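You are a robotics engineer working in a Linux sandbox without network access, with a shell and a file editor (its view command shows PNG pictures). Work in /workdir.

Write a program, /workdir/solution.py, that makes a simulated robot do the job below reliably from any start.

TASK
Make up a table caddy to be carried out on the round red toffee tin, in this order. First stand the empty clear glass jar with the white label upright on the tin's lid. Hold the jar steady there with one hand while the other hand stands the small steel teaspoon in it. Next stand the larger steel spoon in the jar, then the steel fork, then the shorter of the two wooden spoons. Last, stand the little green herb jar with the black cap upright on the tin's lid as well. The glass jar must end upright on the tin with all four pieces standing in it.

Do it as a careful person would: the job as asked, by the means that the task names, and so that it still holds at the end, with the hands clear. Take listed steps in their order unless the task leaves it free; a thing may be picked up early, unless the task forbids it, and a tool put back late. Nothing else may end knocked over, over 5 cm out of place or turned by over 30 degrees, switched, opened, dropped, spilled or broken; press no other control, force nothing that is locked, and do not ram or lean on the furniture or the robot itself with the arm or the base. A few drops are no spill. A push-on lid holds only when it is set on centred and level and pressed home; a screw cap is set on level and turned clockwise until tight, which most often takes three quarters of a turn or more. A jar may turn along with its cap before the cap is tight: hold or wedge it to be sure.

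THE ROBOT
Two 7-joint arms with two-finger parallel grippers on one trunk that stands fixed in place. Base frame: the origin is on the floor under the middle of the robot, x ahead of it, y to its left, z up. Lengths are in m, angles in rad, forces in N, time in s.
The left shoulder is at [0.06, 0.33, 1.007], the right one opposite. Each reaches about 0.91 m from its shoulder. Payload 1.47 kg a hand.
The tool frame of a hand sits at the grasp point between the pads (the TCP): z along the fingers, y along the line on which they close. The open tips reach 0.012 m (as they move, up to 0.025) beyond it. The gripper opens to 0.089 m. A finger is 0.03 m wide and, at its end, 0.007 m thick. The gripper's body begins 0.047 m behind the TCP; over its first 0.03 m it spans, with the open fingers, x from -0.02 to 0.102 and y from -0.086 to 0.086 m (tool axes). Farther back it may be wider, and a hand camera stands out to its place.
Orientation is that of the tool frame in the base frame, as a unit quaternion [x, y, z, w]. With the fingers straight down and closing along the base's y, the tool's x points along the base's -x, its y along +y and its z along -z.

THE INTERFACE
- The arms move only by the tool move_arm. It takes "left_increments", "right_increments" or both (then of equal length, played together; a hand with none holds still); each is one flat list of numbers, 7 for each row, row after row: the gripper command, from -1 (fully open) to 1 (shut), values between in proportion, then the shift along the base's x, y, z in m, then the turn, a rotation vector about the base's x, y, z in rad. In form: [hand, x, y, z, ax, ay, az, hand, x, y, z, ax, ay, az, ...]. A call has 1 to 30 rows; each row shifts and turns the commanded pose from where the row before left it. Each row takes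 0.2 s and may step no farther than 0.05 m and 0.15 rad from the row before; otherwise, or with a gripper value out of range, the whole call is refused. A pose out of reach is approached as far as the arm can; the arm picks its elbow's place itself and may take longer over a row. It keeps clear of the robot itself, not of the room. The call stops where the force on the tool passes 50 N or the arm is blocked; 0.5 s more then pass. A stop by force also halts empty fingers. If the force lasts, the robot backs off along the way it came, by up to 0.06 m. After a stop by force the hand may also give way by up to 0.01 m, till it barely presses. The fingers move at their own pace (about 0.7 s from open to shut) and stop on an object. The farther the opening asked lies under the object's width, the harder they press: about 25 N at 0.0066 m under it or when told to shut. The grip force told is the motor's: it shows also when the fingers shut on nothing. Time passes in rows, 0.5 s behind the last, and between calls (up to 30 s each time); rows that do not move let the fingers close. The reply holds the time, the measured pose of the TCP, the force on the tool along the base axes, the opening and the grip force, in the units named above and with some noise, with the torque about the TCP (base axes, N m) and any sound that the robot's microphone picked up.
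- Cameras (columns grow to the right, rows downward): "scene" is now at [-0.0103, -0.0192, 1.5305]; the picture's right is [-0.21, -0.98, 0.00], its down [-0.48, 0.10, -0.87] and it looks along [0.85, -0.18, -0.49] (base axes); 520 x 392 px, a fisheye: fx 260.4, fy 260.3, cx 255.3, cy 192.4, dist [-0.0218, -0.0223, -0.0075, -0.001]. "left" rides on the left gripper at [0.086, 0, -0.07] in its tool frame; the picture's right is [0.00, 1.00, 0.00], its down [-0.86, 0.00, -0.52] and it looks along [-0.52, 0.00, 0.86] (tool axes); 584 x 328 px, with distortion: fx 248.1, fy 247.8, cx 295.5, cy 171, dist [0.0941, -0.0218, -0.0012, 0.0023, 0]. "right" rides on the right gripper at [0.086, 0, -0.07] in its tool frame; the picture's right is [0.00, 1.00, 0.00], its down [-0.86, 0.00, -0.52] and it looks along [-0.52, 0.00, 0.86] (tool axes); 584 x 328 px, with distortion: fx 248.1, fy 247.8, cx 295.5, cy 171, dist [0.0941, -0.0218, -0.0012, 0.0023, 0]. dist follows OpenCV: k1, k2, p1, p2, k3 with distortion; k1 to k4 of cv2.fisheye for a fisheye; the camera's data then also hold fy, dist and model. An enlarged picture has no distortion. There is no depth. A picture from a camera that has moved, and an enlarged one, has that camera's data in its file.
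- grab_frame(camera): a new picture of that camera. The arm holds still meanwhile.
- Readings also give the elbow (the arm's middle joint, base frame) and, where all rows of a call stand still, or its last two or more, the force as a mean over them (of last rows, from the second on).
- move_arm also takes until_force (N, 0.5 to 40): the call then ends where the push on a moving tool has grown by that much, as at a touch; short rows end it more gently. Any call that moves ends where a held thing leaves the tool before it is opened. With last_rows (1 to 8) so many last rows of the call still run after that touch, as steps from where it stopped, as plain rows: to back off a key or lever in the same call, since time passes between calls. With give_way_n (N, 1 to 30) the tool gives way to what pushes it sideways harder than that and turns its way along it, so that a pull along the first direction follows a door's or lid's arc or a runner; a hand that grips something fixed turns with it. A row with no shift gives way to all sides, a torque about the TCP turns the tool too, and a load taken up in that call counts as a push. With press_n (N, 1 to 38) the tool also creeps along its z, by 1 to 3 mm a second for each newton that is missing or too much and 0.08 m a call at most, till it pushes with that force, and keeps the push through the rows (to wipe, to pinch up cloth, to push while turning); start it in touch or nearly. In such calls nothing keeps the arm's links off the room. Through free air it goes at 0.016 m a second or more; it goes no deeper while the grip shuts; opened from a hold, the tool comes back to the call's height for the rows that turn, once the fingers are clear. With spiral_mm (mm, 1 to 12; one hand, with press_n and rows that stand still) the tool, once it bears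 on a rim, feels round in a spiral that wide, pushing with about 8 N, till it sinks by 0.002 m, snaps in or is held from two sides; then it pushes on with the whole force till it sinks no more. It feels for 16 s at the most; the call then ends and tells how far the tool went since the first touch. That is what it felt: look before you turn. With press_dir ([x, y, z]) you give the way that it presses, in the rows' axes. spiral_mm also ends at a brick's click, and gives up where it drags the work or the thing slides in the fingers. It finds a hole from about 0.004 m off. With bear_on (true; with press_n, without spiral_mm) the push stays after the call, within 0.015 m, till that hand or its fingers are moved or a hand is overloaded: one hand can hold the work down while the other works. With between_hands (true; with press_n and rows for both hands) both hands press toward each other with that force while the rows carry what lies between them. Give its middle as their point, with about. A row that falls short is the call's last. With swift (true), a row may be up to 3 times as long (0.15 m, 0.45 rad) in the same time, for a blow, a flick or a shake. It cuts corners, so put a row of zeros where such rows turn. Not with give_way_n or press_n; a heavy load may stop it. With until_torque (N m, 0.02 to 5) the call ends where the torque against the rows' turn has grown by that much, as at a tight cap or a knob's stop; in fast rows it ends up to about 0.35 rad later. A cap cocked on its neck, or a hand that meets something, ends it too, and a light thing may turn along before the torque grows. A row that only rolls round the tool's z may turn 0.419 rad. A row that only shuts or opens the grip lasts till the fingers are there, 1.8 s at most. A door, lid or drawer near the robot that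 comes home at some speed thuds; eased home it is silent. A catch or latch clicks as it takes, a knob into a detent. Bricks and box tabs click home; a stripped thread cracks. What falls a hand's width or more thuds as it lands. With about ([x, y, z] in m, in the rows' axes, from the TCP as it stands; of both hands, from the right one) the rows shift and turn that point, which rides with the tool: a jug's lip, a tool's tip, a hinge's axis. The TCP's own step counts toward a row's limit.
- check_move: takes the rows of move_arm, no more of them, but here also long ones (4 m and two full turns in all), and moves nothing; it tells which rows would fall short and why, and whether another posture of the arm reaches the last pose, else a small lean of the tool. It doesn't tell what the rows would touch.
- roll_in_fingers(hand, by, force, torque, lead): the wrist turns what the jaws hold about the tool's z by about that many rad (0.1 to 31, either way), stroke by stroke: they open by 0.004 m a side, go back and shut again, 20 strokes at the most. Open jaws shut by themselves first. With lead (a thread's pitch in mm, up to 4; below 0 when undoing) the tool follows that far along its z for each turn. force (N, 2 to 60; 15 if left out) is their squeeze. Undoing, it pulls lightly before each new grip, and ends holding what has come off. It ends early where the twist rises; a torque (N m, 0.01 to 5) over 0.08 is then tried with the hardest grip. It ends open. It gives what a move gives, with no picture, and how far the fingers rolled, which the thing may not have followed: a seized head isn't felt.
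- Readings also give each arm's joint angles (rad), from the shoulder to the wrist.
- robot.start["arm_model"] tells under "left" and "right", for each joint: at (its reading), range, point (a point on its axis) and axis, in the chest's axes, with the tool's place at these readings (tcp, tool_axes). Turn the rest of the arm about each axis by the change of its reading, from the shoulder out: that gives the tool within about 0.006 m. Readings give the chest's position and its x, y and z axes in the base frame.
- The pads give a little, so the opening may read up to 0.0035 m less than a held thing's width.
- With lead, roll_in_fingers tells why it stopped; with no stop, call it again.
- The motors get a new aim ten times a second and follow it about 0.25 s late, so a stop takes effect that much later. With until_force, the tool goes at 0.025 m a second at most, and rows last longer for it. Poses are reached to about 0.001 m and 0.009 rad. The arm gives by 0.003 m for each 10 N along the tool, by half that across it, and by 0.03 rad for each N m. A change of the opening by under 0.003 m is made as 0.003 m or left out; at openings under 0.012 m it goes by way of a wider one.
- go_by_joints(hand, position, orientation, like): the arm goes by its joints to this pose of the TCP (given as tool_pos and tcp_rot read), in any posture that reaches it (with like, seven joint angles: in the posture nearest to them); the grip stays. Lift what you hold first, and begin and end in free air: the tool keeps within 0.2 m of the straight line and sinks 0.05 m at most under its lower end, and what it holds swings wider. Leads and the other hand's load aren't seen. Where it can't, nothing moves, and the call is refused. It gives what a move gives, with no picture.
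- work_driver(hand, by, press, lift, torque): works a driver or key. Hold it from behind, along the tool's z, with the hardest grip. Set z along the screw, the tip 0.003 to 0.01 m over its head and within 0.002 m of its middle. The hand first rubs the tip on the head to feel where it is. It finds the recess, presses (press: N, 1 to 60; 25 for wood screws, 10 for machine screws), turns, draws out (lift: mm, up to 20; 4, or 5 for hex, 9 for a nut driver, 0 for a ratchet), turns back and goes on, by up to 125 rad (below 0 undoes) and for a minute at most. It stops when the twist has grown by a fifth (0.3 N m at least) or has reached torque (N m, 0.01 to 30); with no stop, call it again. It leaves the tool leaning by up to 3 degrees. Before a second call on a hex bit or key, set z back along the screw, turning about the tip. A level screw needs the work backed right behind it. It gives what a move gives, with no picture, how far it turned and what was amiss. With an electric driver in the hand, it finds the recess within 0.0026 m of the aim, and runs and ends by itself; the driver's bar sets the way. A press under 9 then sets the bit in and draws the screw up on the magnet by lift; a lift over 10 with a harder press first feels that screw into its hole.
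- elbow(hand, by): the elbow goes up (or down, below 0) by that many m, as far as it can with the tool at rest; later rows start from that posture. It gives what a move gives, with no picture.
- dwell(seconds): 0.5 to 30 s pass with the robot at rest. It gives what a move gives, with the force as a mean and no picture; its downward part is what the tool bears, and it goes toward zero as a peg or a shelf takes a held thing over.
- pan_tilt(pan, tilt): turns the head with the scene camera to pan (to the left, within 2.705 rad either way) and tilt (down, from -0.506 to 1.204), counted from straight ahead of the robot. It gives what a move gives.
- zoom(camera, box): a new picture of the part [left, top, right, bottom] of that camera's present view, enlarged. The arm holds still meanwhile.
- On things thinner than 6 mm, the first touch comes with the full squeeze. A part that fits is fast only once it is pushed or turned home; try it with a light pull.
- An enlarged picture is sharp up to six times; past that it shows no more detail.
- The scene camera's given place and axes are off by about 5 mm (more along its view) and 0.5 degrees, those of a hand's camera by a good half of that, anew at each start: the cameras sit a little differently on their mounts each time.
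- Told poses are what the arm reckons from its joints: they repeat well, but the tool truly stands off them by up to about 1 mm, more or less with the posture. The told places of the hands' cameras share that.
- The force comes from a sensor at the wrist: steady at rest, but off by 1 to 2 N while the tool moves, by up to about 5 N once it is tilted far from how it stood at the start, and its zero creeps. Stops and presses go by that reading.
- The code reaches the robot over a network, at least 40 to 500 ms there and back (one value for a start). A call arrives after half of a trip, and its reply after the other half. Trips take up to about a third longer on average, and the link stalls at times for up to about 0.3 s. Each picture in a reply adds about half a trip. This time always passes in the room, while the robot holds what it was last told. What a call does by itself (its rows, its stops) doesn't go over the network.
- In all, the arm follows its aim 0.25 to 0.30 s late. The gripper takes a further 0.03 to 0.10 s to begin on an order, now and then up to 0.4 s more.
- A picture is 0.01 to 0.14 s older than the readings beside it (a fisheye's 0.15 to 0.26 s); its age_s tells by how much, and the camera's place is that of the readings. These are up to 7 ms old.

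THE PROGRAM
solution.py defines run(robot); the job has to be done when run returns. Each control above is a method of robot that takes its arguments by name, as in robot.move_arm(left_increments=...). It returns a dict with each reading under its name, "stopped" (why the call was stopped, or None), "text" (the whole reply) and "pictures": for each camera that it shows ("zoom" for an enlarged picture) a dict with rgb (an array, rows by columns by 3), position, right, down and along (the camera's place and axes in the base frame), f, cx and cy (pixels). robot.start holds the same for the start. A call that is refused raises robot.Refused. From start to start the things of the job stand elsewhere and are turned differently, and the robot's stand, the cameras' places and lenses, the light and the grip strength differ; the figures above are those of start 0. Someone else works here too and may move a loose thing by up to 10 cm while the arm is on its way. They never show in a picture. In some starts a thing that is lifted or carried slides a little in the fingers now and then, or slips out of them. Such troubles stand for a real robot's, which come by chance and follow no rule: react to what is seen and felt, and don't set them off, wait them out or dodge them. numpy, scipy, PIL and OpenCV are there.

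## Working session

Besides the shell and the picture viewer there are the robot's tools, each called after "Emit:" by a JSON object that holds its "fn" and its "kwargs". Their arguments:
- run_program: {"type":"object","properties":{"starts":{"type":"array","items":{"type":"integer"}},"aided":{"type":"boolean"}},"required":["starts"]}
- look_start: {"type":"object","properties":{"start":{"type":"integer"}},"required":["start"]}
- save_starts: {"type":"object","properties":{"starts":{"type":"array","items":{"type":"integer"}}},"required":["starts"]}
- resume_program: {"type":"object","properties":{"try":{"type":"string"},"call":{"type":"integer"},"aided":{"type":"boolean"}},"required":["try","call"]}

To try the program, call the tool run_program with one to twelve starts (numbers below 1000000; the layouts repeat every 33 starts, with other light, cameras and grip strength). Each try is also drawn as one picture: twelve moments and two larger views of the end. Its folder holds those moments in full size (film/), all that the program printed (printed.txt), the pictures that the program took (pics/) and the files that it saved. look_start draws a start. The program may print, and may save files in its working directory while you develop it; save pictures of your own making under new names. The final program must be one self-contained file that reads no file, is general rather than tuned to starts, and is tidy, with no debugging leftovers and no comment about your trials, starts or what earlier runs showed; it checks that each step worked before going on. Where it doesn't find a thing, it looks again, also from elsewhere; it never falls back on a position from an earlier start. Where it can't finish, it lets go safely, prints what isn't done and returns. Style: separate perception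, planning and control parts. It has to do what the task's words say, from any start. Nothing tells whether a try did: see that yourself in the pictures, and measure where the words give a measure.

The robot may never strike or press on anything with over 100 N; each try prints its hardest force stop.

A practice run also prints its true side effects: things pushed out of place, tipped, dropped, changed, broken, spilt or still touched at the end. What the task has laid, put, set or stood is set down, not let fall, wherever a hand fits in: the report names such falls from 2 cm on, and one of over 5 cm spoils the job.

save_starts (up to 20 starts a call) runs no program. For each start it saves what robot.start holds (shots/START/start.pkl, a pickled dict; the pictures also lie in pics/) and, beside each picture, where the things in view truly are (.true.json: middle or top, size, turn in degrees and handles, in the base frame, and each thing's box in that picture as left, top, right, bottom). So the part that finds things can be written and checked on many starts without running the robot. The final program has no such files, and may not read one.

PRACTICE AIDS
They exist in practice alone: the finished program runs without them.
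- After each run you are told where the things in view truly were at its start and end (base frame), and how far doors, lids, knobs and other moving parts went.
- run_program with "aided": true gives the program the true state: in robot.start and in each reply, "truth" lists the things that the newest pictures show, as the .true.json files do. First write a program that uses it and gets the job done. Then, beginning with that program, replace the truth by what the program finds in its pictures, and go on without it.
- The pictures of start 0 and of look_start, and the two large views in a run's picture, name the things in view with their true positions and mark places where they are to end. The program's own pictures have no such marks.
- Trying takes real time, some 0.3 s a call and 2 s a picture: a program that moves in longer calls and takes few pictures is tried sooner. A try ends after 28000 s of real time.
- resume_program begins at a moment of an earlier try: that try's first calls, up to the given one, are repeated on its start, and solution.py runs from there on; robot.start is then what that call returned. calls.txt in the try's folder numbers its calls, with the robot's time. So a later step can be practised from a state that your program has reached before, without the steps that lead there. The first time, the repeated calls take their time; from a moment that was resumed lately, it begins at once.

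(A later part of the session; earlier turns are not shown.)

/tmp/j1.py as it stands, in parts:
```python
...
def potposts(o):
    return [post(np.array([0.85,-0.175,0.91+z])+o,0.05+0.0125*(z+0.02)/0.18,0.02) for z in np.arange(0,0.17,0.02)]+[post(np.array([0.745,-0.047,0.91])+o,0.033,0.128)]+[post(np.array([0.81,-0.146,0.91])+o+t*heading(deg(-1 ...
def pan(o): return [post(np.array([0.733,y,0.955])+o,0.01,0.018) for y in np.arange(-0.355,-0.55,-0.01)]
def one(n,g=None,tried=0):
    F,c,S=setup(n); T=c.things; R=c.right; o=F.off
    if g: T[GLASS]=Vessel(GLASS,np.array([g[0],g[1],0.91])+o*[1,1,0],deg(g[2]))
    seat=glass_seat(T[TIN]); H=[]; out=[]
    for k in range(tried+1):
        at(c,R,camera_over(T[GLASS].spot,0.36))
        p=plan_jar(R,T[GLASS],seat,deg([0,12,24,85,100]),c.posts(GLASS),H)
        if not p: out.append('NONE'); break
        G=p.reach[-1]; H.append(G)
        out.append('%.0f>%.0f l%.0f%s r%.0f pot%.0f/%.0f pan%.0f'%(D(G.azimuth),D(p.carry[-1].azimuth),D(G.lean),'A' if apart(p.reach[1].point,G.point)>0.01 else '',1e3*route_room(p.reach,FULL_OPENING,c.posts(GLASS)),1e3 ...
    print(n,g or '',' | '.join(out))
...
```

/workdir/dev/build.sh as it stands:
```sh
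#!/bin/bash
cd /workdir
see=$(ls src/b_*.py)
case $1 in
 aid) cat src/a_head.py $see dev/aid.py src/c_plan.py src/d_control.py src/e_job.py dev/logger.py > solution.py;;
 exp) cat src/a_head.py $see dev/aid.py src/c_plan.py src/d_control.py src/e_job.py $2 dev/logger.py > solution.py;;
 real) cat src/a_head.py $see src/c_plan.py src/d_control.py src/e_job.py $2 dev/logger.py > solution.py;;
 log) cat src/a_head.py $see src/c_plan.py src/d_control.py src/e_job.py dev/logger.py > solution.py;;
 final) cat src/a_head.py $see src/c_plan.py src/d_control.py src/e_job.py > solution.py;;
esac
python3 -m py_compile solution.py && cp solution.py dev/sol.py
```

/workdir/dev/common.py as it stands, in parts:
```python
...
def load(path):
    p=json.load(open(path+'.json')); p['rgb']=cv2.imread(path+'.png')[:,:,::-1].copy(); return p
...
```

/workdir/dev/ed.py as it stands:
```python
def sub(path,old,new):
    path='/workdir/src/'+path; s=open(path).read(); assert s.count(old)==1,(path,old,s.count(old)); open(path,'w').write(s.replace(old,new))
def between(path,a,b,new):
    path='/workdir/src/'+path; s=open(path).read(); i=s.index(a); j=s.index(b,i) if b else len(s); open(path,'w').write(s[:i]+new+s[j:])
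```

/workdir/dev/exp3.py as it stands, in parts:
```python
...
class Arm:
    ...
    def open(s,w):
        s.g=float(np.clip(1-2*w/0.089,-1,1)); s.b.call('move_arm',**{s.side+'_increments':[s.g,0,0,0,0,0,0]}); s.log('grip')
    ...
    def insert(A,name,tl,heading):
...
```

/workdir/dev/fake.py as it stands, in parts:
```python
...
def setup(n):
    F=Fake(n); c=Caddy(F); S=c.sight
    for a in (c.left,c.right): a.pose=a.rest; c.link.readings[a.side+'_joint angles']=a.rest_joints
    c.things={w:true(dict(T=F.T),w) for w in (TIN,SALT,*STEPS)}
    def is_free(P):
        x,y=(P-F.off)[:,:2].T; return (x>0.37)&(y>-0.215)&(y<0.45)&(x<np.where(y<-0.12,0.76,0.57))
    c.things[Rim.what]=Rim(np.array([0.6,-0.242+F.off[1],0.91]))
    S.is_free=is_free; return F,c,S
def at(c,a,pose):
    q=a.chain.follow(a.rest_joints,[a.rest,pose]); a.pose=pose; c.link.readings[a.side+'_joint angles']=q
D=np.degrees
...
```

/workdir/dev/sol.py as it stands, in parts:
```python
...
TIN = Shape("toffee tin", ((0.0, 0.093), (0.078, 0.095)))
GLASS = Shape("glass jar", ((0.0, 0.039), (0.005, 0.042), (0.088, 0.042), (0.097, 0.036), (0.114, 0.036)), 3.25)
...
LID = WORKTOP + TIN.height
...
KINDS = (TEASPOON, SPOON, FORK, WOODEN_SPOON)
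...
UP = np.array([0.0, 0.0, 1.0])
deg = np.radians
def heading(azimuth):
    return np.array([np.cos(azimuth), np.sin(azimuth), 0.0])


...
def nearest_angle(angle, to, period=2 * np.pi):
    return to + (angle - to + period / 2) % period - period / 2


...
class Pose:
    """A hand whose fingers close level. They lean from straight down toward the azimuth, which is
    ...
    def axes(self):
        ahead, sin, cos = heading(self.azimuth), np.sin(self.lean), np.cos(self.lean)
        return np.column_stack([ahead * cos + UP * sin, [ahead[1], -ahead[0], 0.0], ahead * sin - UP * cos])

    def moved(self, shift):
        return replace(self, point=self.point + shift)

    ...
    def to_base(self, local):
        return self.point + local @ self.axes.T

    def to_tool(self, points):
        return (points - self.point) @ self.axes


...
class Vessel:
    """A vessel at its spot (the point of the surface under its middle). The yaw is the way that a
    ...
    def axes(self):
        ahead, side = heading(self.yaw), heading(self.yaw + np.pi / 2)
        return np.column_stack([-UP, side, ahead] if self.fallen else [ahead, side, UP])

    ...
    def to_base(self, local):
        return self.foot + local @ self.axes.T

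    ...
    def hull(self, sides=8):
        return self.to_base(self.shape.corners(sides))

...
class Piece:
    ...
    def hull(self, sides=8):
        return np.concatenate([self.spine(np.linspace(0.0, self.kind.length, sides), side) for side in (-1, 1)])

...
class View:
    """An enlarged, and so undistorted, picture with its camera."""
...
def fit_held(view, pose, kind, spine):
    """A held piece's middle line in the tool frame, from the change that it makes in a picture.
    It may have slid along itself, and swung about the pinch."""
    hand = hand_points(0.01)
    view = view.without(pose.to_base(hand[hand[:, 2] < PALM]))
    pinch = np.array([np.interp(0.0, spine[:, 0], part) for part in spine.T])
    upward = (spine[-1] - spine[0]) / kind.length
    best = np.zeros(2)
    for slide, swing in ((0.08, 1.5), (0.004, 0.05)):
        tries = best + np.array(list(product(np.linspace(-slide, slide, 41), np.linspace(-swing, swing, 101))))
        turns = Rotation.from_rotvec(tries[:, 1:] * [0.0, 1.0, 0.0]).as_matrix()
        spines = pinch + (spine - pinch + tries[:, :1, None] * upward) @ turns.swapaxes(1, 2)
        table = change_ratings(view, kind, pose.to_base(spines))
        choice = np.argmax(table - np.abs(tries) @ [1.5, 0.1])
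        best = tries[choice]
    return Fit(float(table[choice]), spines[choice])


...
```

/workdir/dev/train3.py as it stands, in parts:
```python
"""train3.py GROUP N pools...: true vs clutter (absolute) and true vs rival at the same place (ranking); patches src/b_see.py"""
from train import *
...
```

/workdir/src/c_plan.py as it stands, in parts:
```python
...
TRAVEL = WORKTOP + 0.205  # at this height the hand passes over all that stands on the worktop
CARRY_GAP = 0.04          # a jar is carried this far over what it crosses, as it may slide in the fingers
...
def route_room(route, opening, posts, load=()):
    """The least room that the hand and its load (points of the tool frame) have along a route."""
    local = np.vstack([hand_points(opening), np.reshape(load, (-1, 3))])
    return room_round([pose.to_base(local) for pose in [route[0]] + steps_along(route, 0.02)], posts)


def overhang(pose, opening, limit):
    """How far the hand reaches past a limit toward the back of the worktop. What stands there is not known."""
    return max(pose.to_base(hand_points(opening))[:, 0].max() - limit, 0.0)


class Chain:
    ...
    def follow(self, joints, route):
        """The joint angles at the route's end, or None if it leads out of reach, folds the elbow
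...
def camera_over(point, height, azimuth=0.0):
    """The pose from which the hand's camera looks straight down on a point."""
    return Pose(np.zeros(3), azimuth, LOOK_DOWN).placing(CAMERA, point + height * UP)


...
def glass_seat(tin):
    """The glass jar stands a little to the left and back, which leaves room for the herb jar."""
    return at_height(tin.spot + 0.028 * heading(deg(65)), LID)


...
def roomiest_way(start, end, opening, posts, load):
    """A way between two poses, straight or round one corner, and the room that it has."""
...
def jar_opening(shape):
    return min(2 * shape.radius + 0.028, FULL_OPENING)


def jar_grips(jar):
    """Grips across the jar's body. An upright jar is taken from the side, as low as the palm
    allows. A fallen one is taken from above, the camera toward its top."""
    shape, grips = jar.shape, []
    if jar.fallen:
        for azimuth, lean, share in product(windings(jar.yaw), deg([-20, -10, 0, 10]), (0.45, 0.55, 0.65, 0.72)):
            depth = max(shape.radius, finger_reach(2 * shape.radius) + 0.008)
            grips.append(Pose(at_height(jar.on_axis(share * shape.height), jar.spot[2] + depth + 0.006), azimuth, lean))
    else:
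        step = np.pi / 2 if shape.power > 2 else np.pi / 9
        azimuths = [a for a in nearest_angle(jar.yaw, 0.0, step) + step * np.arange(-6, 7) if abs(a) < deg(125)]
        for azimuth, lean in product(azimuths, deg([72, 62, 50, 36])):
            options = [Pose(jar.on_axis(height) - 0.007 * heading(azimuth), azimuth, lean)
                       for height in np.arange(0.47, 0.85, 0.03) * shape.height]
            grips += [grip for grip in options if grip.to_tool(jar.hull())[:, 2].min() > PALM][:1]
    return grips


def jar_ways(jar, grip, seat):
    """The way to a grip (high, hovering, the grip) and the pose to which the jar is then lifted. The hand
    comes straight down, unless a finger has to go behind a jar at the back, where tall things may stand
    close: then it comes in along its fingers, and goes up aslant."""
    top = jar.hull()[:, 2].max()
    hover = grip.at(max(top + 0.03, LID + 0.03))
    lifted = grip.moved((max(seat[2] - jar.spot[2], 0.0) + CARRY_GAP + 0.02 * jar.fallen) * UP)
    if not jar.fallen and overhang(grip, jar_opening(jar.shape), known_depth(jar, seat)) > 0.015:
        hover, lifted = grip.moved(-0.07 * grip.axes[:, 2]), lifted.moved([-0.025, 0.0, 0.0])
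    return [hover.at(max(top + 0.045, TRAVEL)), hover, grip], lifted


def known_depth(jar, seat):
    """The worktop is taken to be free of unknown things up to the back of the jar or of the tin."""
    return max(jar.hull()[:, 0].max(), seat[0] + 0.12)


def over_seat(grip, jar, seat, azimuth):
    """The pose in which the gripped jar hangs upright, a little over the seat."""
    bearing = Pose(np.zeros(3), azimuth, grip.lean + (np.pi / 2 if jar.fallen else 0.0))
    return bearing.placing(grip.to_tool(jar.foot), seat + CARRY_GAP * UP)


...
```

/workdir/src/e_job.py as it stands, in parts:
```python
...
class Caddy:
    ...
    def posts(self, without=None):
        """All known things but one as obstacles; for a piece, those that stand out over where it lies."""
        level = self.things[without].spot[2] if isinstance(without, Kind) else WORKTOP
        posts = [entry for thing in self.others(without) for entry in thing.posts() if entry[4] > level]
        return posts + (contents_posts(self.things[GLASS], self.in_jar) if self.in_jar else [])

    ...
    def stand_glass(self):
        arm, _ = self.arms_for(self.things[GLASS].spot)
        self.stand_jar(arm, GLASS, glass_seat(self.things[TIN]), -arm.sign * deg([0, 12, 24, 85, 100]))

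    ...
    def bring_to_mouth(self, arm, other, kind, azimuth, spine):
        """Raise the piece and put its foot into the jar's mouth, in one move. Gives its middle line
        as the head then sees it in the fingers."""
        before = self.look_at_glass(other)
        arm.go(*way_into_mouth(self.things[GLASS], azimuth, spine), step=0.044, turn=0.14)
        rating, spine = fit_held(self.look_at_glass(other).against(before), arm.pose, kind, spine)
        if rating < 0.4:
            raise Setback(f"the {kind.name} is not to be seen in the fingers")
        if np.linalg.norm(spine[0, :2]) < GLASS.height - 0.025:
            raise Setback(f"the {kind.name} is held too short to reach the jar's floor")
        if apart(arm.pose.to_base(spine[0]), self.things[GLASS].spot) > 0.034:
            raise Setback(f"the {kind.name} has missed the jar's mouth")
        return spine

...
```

View /tmp/s.png

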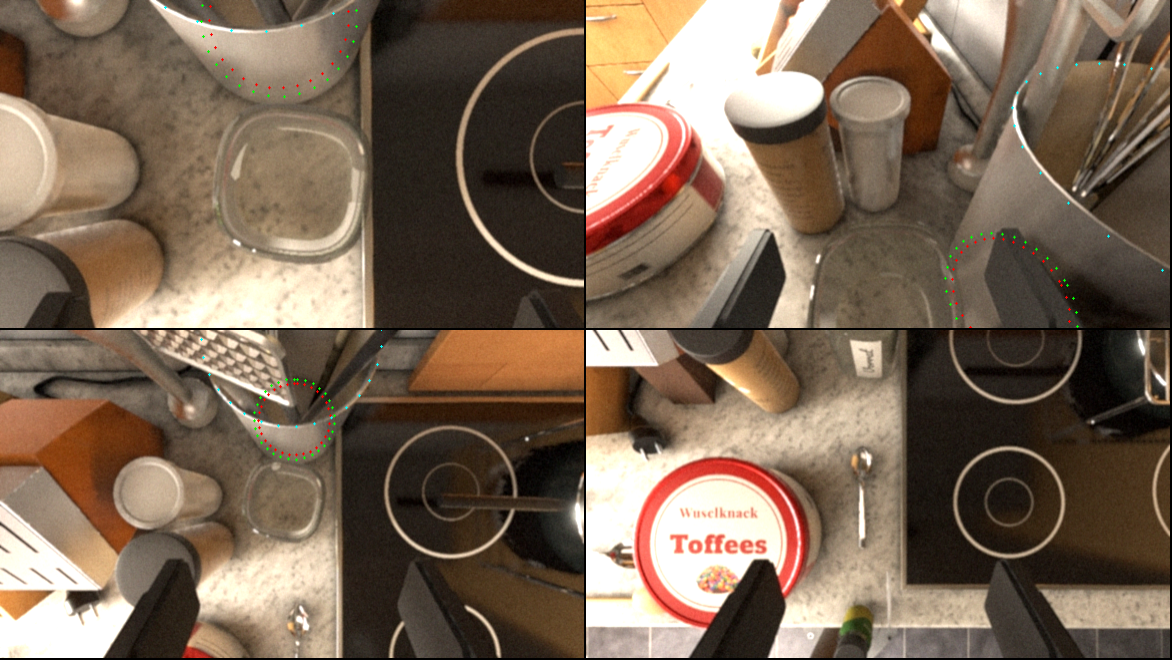

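```bash
cd /workdir/dev; python3 - <<'EOF'
from ed import *
sub('c_plan.py','''        azimuths = [a for a in nearest_angle(jar.yaw, 0.0, step) + step * np.arange(-6, 7) if abs(a) < deg(125)]
        for azimuth, lean in product(azimuths, deg([72, 62, 50, 36])):
''','''        azimuths = nearest_angle(jar.yaw, 0.0, step) + step * np.arange(-9, 10)
        bearings = [*product(azimuths[abs(azimuths) < deg(125)], deg([72, 62, 50, 36])),
                    *product(azimuths[abs(abs(azimuths) - deg(165)) < deg(32)], deg([-20, -10]))]
        for azimuth, lean in bearings:
''')
sub('c_plan.py','''    """Grips across the jar's body. An upright jar is taken from the side, as low as the palm
    allows. A fallen one is taken from above, the camera toward its top."""''','''    """Grips across the jar's body. An upright jar is taken as low as the palm allows: from the side, or
    from above with the camera to the front. A fallen one is taken from above, the camera toward its top."""''')
sub('e_job.py','deg([0, 12, 24, 85, 100])','deg([0, 12, 24, 85, 100, 175])')
EOF
./build.sh log; sed -i 's/0.05+0.0125\*(z+0.02)/0.058+0.0045*(z+0.02)/; s/np.array(\[0.81,-0.146,0.91\])+o+t\*heading(deg(-114)),0.008,0.3)/np.array([0.81,-0.146,1.09])+o+t*heading(deg(-114)),0.008,0.12)/; s/deg(\[0,12,24,85,100\])/deg([0,12,24,85,100,175])/' /tmp/j1.py;  sed -i 's/deg(\[0,12,24,85,100\])/deg([0,12,24,85,100,175])/' fake.py; python3 /tmp/j1.py | cut -c1-200; python3 - <<'EOF'
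from fake import *
F,c,S=setup(1); T=c.things; J=T[GLASS]=Vessel(GLASS,np.array([0.738,-0.166,0.91]),deg(78)); seat=glass_seat(T[TIN])
for g in jar_grips(J):
    reach,l=jar_ways(J,g,seat); print('%.0f %.0f h%.0f room%.0f over%.0f'%(D(g.azimuth),D(g.lean),1e3*(g.point[2]-0.91),1e3*route_room(reach,0.089,c.posts(GLASS)),1e3*overhang(g,0.089,known_depth(J,seat))),end=' | ')
EOF
```

```text
0  6>12 l72 r14 pot13/61 pan114
1  82>85 l72A r40 pot4/6 pan-2
2  71>85 l72A r31 pot13/56 pan31
4  21>24 l50 r35 pot13/70 pan98
5  67>85 l72 r38 pot13/57 pan46
9  13>12 l62 r22 pot35/70 pan104
10  81>85 l72A r29 pot13/52 pan18
12  83>100 l72A r33 pot13/34 pan8
13  88>85 l72A r29 pot13/21 pan6
14  69>85 l72 r27 pot41/51 pan48
15  10>12 l50 r17 pot13/50 pan113
17  -16>0 l62 r14 pot47/71 pan131
19  17>12 l72 r16 pot13/55 pan94
20  73>85 l72A r33 pot13/37 pan17
26  87>85 l72A r28 pot13/21 pan8
28  82>85 l72A r40 pot4/6 pan-2
29  87>85 l72A r28 pot34/34 pan10
32  41>24 l72 r26 pot13/62 pan51
16 (0.738, -0.166, 78) 78>85 l72A r27 pot-2/-0 pan10 | 78>85 l72A r27 pot-2/-0 pan10 | 78>85 l62A r50 pot-3/-1 pan36 | 78>85 l72A r27 pot-2/-0 pan10
16 (0.732, -0.179, 80) 80>85 l72A r34 pot6/7 pan7 | 80>85 l72A r34 pot6/7 pan7 | 80>85 l62A r61 pot4/6 pan30 | 80>85 l72A r34 pot6/7 pan7
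16 (0.742, -0.17, 50) 50>24 l72 r26 pot4/4 pan50 | 50>24 l72 r26 pot4/4 pan50 | 50>24 l62 r40 pot2/3 pan62 | 50>24 l72 r26 pot4/4 pan50
16 (0.72, -0.21, 85) -5>0 l72 r24 pot13/53 pan82 | -5>0 l72 r24 pot13/53 pan82 | -5>0 l62 r23 pot13/52 pan84 | 85>85 l72A r40 pot13/25 pan-1
-102 72 h57 room-30 over63 | -102 62 h71 room-30 over60 | -102 50 h78 room-19 over58 | -102 36 h81 room-6 over56 | -12 72 h57 room-27 over0 | -12 62 h71 room-24 over0 | -12 50 h78 room-17 over0 | -12 36 h81 room-6 over2 | 78 72 h57 room27 over31 | 78 62 h71 room50 over32 | 78 50 h78 room49 over34 | 78 36 h81 room48 over36 | -192 -20 h81 room19 over0 | -192 -10 h78 room29 over8 | 168 -20 h81 room19 over0 | 168 -10 h78 room29 over8 | 
```

```bash
cd /workdir/dev; python3 - <<'EOF'
from fake import *
F,c,S=setup(16); T=c.things; R=c.right; o=F.off*[1,1,0]; J=T[GLASS]=Vessel(GLASS,np.array([0.738,-0.166,0.91])+o,deg(78)); seat=glass_seat(T[TIN]); at(c,R,camera_over(J.spot,0.36))
for g in jar_grips(J):
    if abs(g.azimuth)<2.5: continue
    reach,l=jar_ways(J,g,seat); over=over_seat(g,J,seat,deg(175)); near=over.moved(-0.03*heading(deg(175)))
    way,room=roomiest_way(l,near,0.084,c.posts(GLASS),g.to_tool(J.hull()))
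    print('%.0f %.0f'%(D(g.azimuth),D(g.lean)),room,len(way),[R.chain.follow(R.joints,[R.pose]+(reach+way+[over])[:k]) is not None for k in range(1,8)])
EOF
```

```text
-192 -20 0.012 3 [False, False, False, False, False, False, False]
-192 -10 0.012 3 [False, False, False, False, False, False, False]
168 -20 0.012 3 [False, False, False, False, False, False, False]
168 -10 0.012 3 [False, False, False, False, False, False, False]
```

```bash
cd /workdir/dev; python3 - <<'EOF'
from ed import *
sub('c_plan.py','''        azimuths = nearest_angle(jar.yaw, 0.0, step) + step * np.arange(-9, 10)
        bearings = [*product(azimuths[abs(azimuths) < deg(125)], deg([72, 62, 50, 36])),
                    *product(azimuths[abs(abs(azimuths) - deg(165)) < deg(32)], deg([-20, -10]))]
        for azimuth, lean in bearings:
''','''        azimuths = [a for a in nearest_angle(jar.yaw, 0.0, step) + step * np.arange(-6, 7) if abs(a) < deg(125)]
        for azimuth, lean in product(azimuths, deg([72, 62, 50, 36])):
''')
sub('c_plan.py','''    """Grips across the jar's body. An upright jar is taken as low as the palm allows: from the side, or
    from above with the camera to the front. A fallen one is taken from above, the camera toward its top."""''','''    """Grips across the jar's body. An upright jar is taken from the side, as low as the palm
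    allows. A fallen one is taken from above, the camera toward its top."""''')
sub('e_job.py','deg([0, 12, 24, 85, 100, 175])','deg([0, 12, 24, 85, 100])')
between('c_plan.py','def jar_ways','def over_seat','''def back_limit(jar, seat):
    """The worktop is taken to be free of unknown things up to the back of the jar or of the tin."""
    return max(jar.hull()[:, 0].max(), seat[0] + 0.12)


def jar_ways(jar, grip, seat, tries):
    """The way to a grip (high, hovering, the grip) and the pose to which the jar is then lifted. The hand
    comes straight down, unless a finger has to go behind a jar at the back, where tall things may stand:
    then it comes in along its fingers, closer to the jar with each try, and goes up aslant."""
    top = jar.hull()[:, 2].max()
    hover = grip.at(max(top + 0.03, LID + 0.03))
    lifted = grip.moved((max(seat[2] - jar.spot[2], 0.0) + CARRY_GAP + 0.02 * jar.fallen) * UP)
    if not jar.fallen and overhang(grip, jar_opening(jar.shape), back_limit(jar, seat)) > 0.015:
        grip = grip.moved(-min(0.0015 + 0.002 * tries, 0.006) * heading(0.0))
        hover, lifted = grip.moved(-0.07 * grip.axes[:, 2]), lifted.moved(-0.025 * heading(0.0))
    return [hover.at(max(top + 0.045, TRAVEL)), hover, grip], lifted


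''')
sub('c_plan.py','jar_ways(jar, grip, seat)\n','jar_ways(jar, grip, seat, len(tried))\n')
sub('c_plan.py','known_depth(jar, seat))','back_limit(jar, seat))')
EOF
./build.sh log; sed -i 's/,100,175\])/,100])/' /tmp/j1.py fake.py; python3 /tmp/j1.py | tail -7 | cut -c1-200; for r in 020_start126 020_start113; do python3 /tmp/h1.py $r > /tmp/h_$r.txt 2>&1 & done; wait; cat /tmp/h_020*.txt; python3 lg.py 020_start113 95 175 | grep -v "zoom\|park\|go_over\|set_op"
```

```text
28  82>85 l72A r40 pot6/8 pan-1
29  87>85 l72A r28 pot34/36 pan10
32  41>24 l72 r26 pot13/62 pan51
16 (0.738, -0.166, 78) 78>85 l72A r27 pot-0/1 pan11 | 78>85 l72A r27 pot2/3 pan11 | 78>85 l62A r49 pot2/4 pan37 | 78>85 l72A r27 pot4/6 pan11
16 (0.732, -0.179, 80) 80>85 l72A r34 pot7/9 pan7 | 80>85 l72A r34 pot9/11 pan8 | 80>85 l62A r62 pot9/11 pan31 | 80>85 l72A r35 pot11/13 pan9
16 (0.742, -0.17, 50) 50>24 l72 r26 pot4/4 pan50 | 50>24 l72 r26 pot4/4 pan50 | 50>24 l62 r40 pot2/3 pan62 | 50>24 l72 r26 pot4/4 pan50
16 (0.72, -0.21, 85) -5>0 l72 r24 pot13/53 pan82 | -5>0 l72 r24 pot13/53 pan82 | -5>0 l62 r23 pot13/52 pan84 | 85>85 l72A r40 pot13/31 pan-1
Setback: the right hand lost its load.
020_start113 110 teasp 0.63 mid fit [0.451 0.005 1.161] plan [0.452 0.006 1.149] true [0.455, 0.007, 1.149] foot [ 0.439 -0.019  1.096]
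020_start113 135 spoon 0.90 mid fit [ 0.456 -0.029  1.183] plan [ 0.455 -0.027  1.173] true [0.457, -0.031, 1.173] foot [ 0.443 -0.005  1.092]
020_start113 157 fork 0.97 mid fit [ 0.456 -0.029  1.17 ] plan [ 0.456 -0.029  1.176] true [0.456, -0.03, 1.176] foot [ 0.444 -0.007  1.075]
020_start113 183 short 1.04 mid fit [ 0.459 -0.034  1.197] plan [ 0.459 -0.035  1.2  ] true [0.459, -0.035, 1.198] foot [ 0.442 -0.004  1.079]
The caddy is made up.
Setback: the glass jar has moved.
020_start126 96 teasp 0.88 mid fit [ 0.51  -0.062  1.144] plan [ 0.512 -0.059  1.149] true [0.511, -0.059, 1.143] foot [ 0.5   -0.081  1.078]
020_start126 121 spoon 0.94 mid fit [ 0.518 -0.097  1.181] plan [ 0.515 -0.091  1.173] true [0.52, -0.102, 1.173] foot [ 0.512 -0.085  1.087]
020_start126 143 fork 0.87 mid fit [ 0.517 -0.094  1.178] plan [ 0.516 -0.093  1.176] true [0.517, -0.095, 1.176] foot [ 0.504 -0.071  1.084]
020_start126 165 short 1.17 mid fit [ 0.525 -0.095  1.195] plan [ 0.526 -0.097  1.2  ] true [0.526, -0.096, 1.197] foot [ 0.507 -0.061  1.078]
The caddy is made up.
95 move_a go<steady_gl t259 L(0.414 0.124 1.116| -77 85) g88.8 F[0, 0, 0]
96 move_a go<steady_gl t260 L(0.428 0.066 1.034| -77 85) g88.8 F[0, 0, 0]
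98 move_a go<creep t265 L(0.443 -0.002 1.035| -77 85) g88.8 F[0, 0, 0]
101 move_a go<hover_ove t274 R(0.522 -0.179 1.115|-167 -0) g29.6 F[0, -1, 0]
102 move_a go<creep t278 R(0.520 -0.181 1.023|-168  0) g29.6 F[0, 0, 0]
104 move_a feel<pinch_pie t284 R(0.519 -0.177 0.936|-168  0) g29.6 F[0, -1, 1] STOP stopped in row 6 (right hand
106 move_a go<pick_up_p t287 R(0.519 -0.177 1.024|-168  0) g3.6 F[1, 0, -1]
107 move_a go<pick_up_p t291 R(0.455 -0.217 1.025|  82  0) g2.4 F[0, 0, 0]
109 move_a go<bring_to_ t294 R(0.449 0.002 1.198|  62 76) g2.4 F[0, 0, 0]
111 move_a feel<lower_int t300 R(0.443 -0.013 1.114|  62 83) g2.4 F[0, 0, 0] STOP stopped in row 7 (right hand
126 move_a go<hover_ove t333 L(0.406 0.206 1.115| -87  0) g29.6 F[0, 0, 0]
127 move_a go<creep t338 L(0.406 0.206 1.022| -87 -0) g29.6 F[0, 0, 0]
129 move_a feel<pinch_pie t343 L(0.404 0.208 0.935| -86 -0) g29.6 F[0, 0, 1] STOP stopped in row 6 (left hand)
131 move_a go<pick_up_p t346 L(0.404 0.208 1.024| -86  0) g11.2 F[0, 0, 0]
132 move_a go<pick_up_p t348 L(0.455 0.205 1.026| -66 -0) g11.2 F[0, 0, -1]
134 move_a go<bring_to_ t352 L(0.453 -0.024 1.217| -62 77) g11.2 F[0, 0, 0]
136 move_a feel<lower_int t358 L(0.445 -0.010 1.127| -62 78) g11.2 F[0, 0, 0] STOP stopped in row 7 (left hand)
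148 move_a go<hover_ove t384 L(0.474 0.238 1.115|  90  0) g29.6 F[0, 0, 0]
149 move_a go<creep t389 L(0.472 0.239 1.023|  89  0) g29.6 F[0, 0, 0]
151 move_a feel<pinch_pie t394 L(0.473 0.240 0.935|  90 -0) g29.6 F[0, 0, 0] STOP stopped in row 6 (left hand)
153 move_a go<pick_up_p t397 L(0.472 0.241 1.025|  90 -0) g10.4 F[0, 0, -1]
154 move_a go<pick_up_p t402 L(0.456 0.238 1.024| -39  0) g10.4 F[0, 1, 0]
156 move_a go<bring_to_ t406 L(0.453 -0.024 1.218| -62 78) g10.4 F[0, 0, 0]
158 move_a feel<lower_int t410 L(0.450 -0.017 1.175| -62 76) g10.4 F[0, 0, 0] STOP stopped in row 4 (left hand)
159 move_a go<lower_int t412 L(0.463 -0.022 1.226| -62 77) g10.4 F[0, 0, -1]
160 move_a feel<lower_int t415 L(0.458 -0.013 1.175| -62 76) g10.4 F[0, 1, 0] STOP stopped in row 4 (left hand)
161 move_a go<lower_int t416 L(0.446 -0.030 1.226| -62 76) g10.4 F[0, 1, 0]
162 move_a feel<lower_int t421 L(0.439 -0.018 1.143| -62 76) g10.4 F[0, 1, 0] STOP stopped in row 6 (left hand)
174 move_a go<hover_ove t444 L(0.342 0.159 1.116| -91 -0) g29.6 F[0, 0, 0]
```

```bash
cd /workdir/dev; cat > /tmp/h4.py <<'EOF'
import sys,pickle,glob,time; sys.path.insert(0,'/workdir/dev')
from data import *
import inspect
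KK={k.name:k for k in KINDS}; src=inspect.getsource(sol.fit_held); C=[]
for f in sorted(glob.glob('/tmp/held_*.pkl')):
    for o in pickle.load(open(f,'rb')):
        mk=lambda rgb:View(dict(position=o['place'],right=o['axes'][0],down=o['axes'][1],along=o['axes'][2],f=o['f'],cx=o['c'][0],cy=o['c'][1],rgb=rgb))
        v=mk(o['rgb']); v.earlier=mk(o['then']); C.append((v,o))
for a,b in ((1.5,0.1),(4,0.2),(8,0.3),(14,0.3),(100,10)):
    ns=dict(vars(sol)); exec(src.replace('[1.5, 0.1]',f'[{a}, {b}]'),ns); E=[];Rt=[]
    for v,o in C:
        P=Pose(*o['pose']); g=ns['fit_held'](v,P,KK[o['kind']],o['spine']); E.append((P.to_base(g.thing)[4]-o['T'][0]['centre'])*1e3); Rt.append(g.rating)
    E=np.array(E); print(a,b,len(E),'rms',np.sqrt((E**2).mean(0)).round(1),'max',abs(E).max(0).round(),'least ratings',np.sort(Rt)[:4].round(2))
EOF
python3 /tmp/h4.py
```

```text
1.5 0.1 42 rms [1.9 2.4 5.9] max [ 7.  7. 12.] least ratings [0.49 0.61 0.62 0.63]
4 0.2 42 rms [2.  2.5 5.2] max [ 7.  7. 12.] least ratings [0.49 0.61 0.62 0.63]
8 0.3 42 rms [2.  2.5 4.4] max [ 7.  7. 11.] least ratings [0.49 0.61 0.62 0.63]
14 0.3 42 rms [2.1 3.  9.3] max [ 7. 11. 55.] least ratings [0.33 0.48 0.56 0.58]
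100 10 42 rms [2.2 3.6 8.9] max [ 6. 13. 55.] least ratings [0.18 0.23 0.23 0.24]
```

```bash
cd /workdir/dev; python3 - <<'EOF'
from ed import *
sub('b_see.py','[1.5, 0.1]','[6.0, 0.25]')
EOF
./build.sh log
```

```text
(no output)
```

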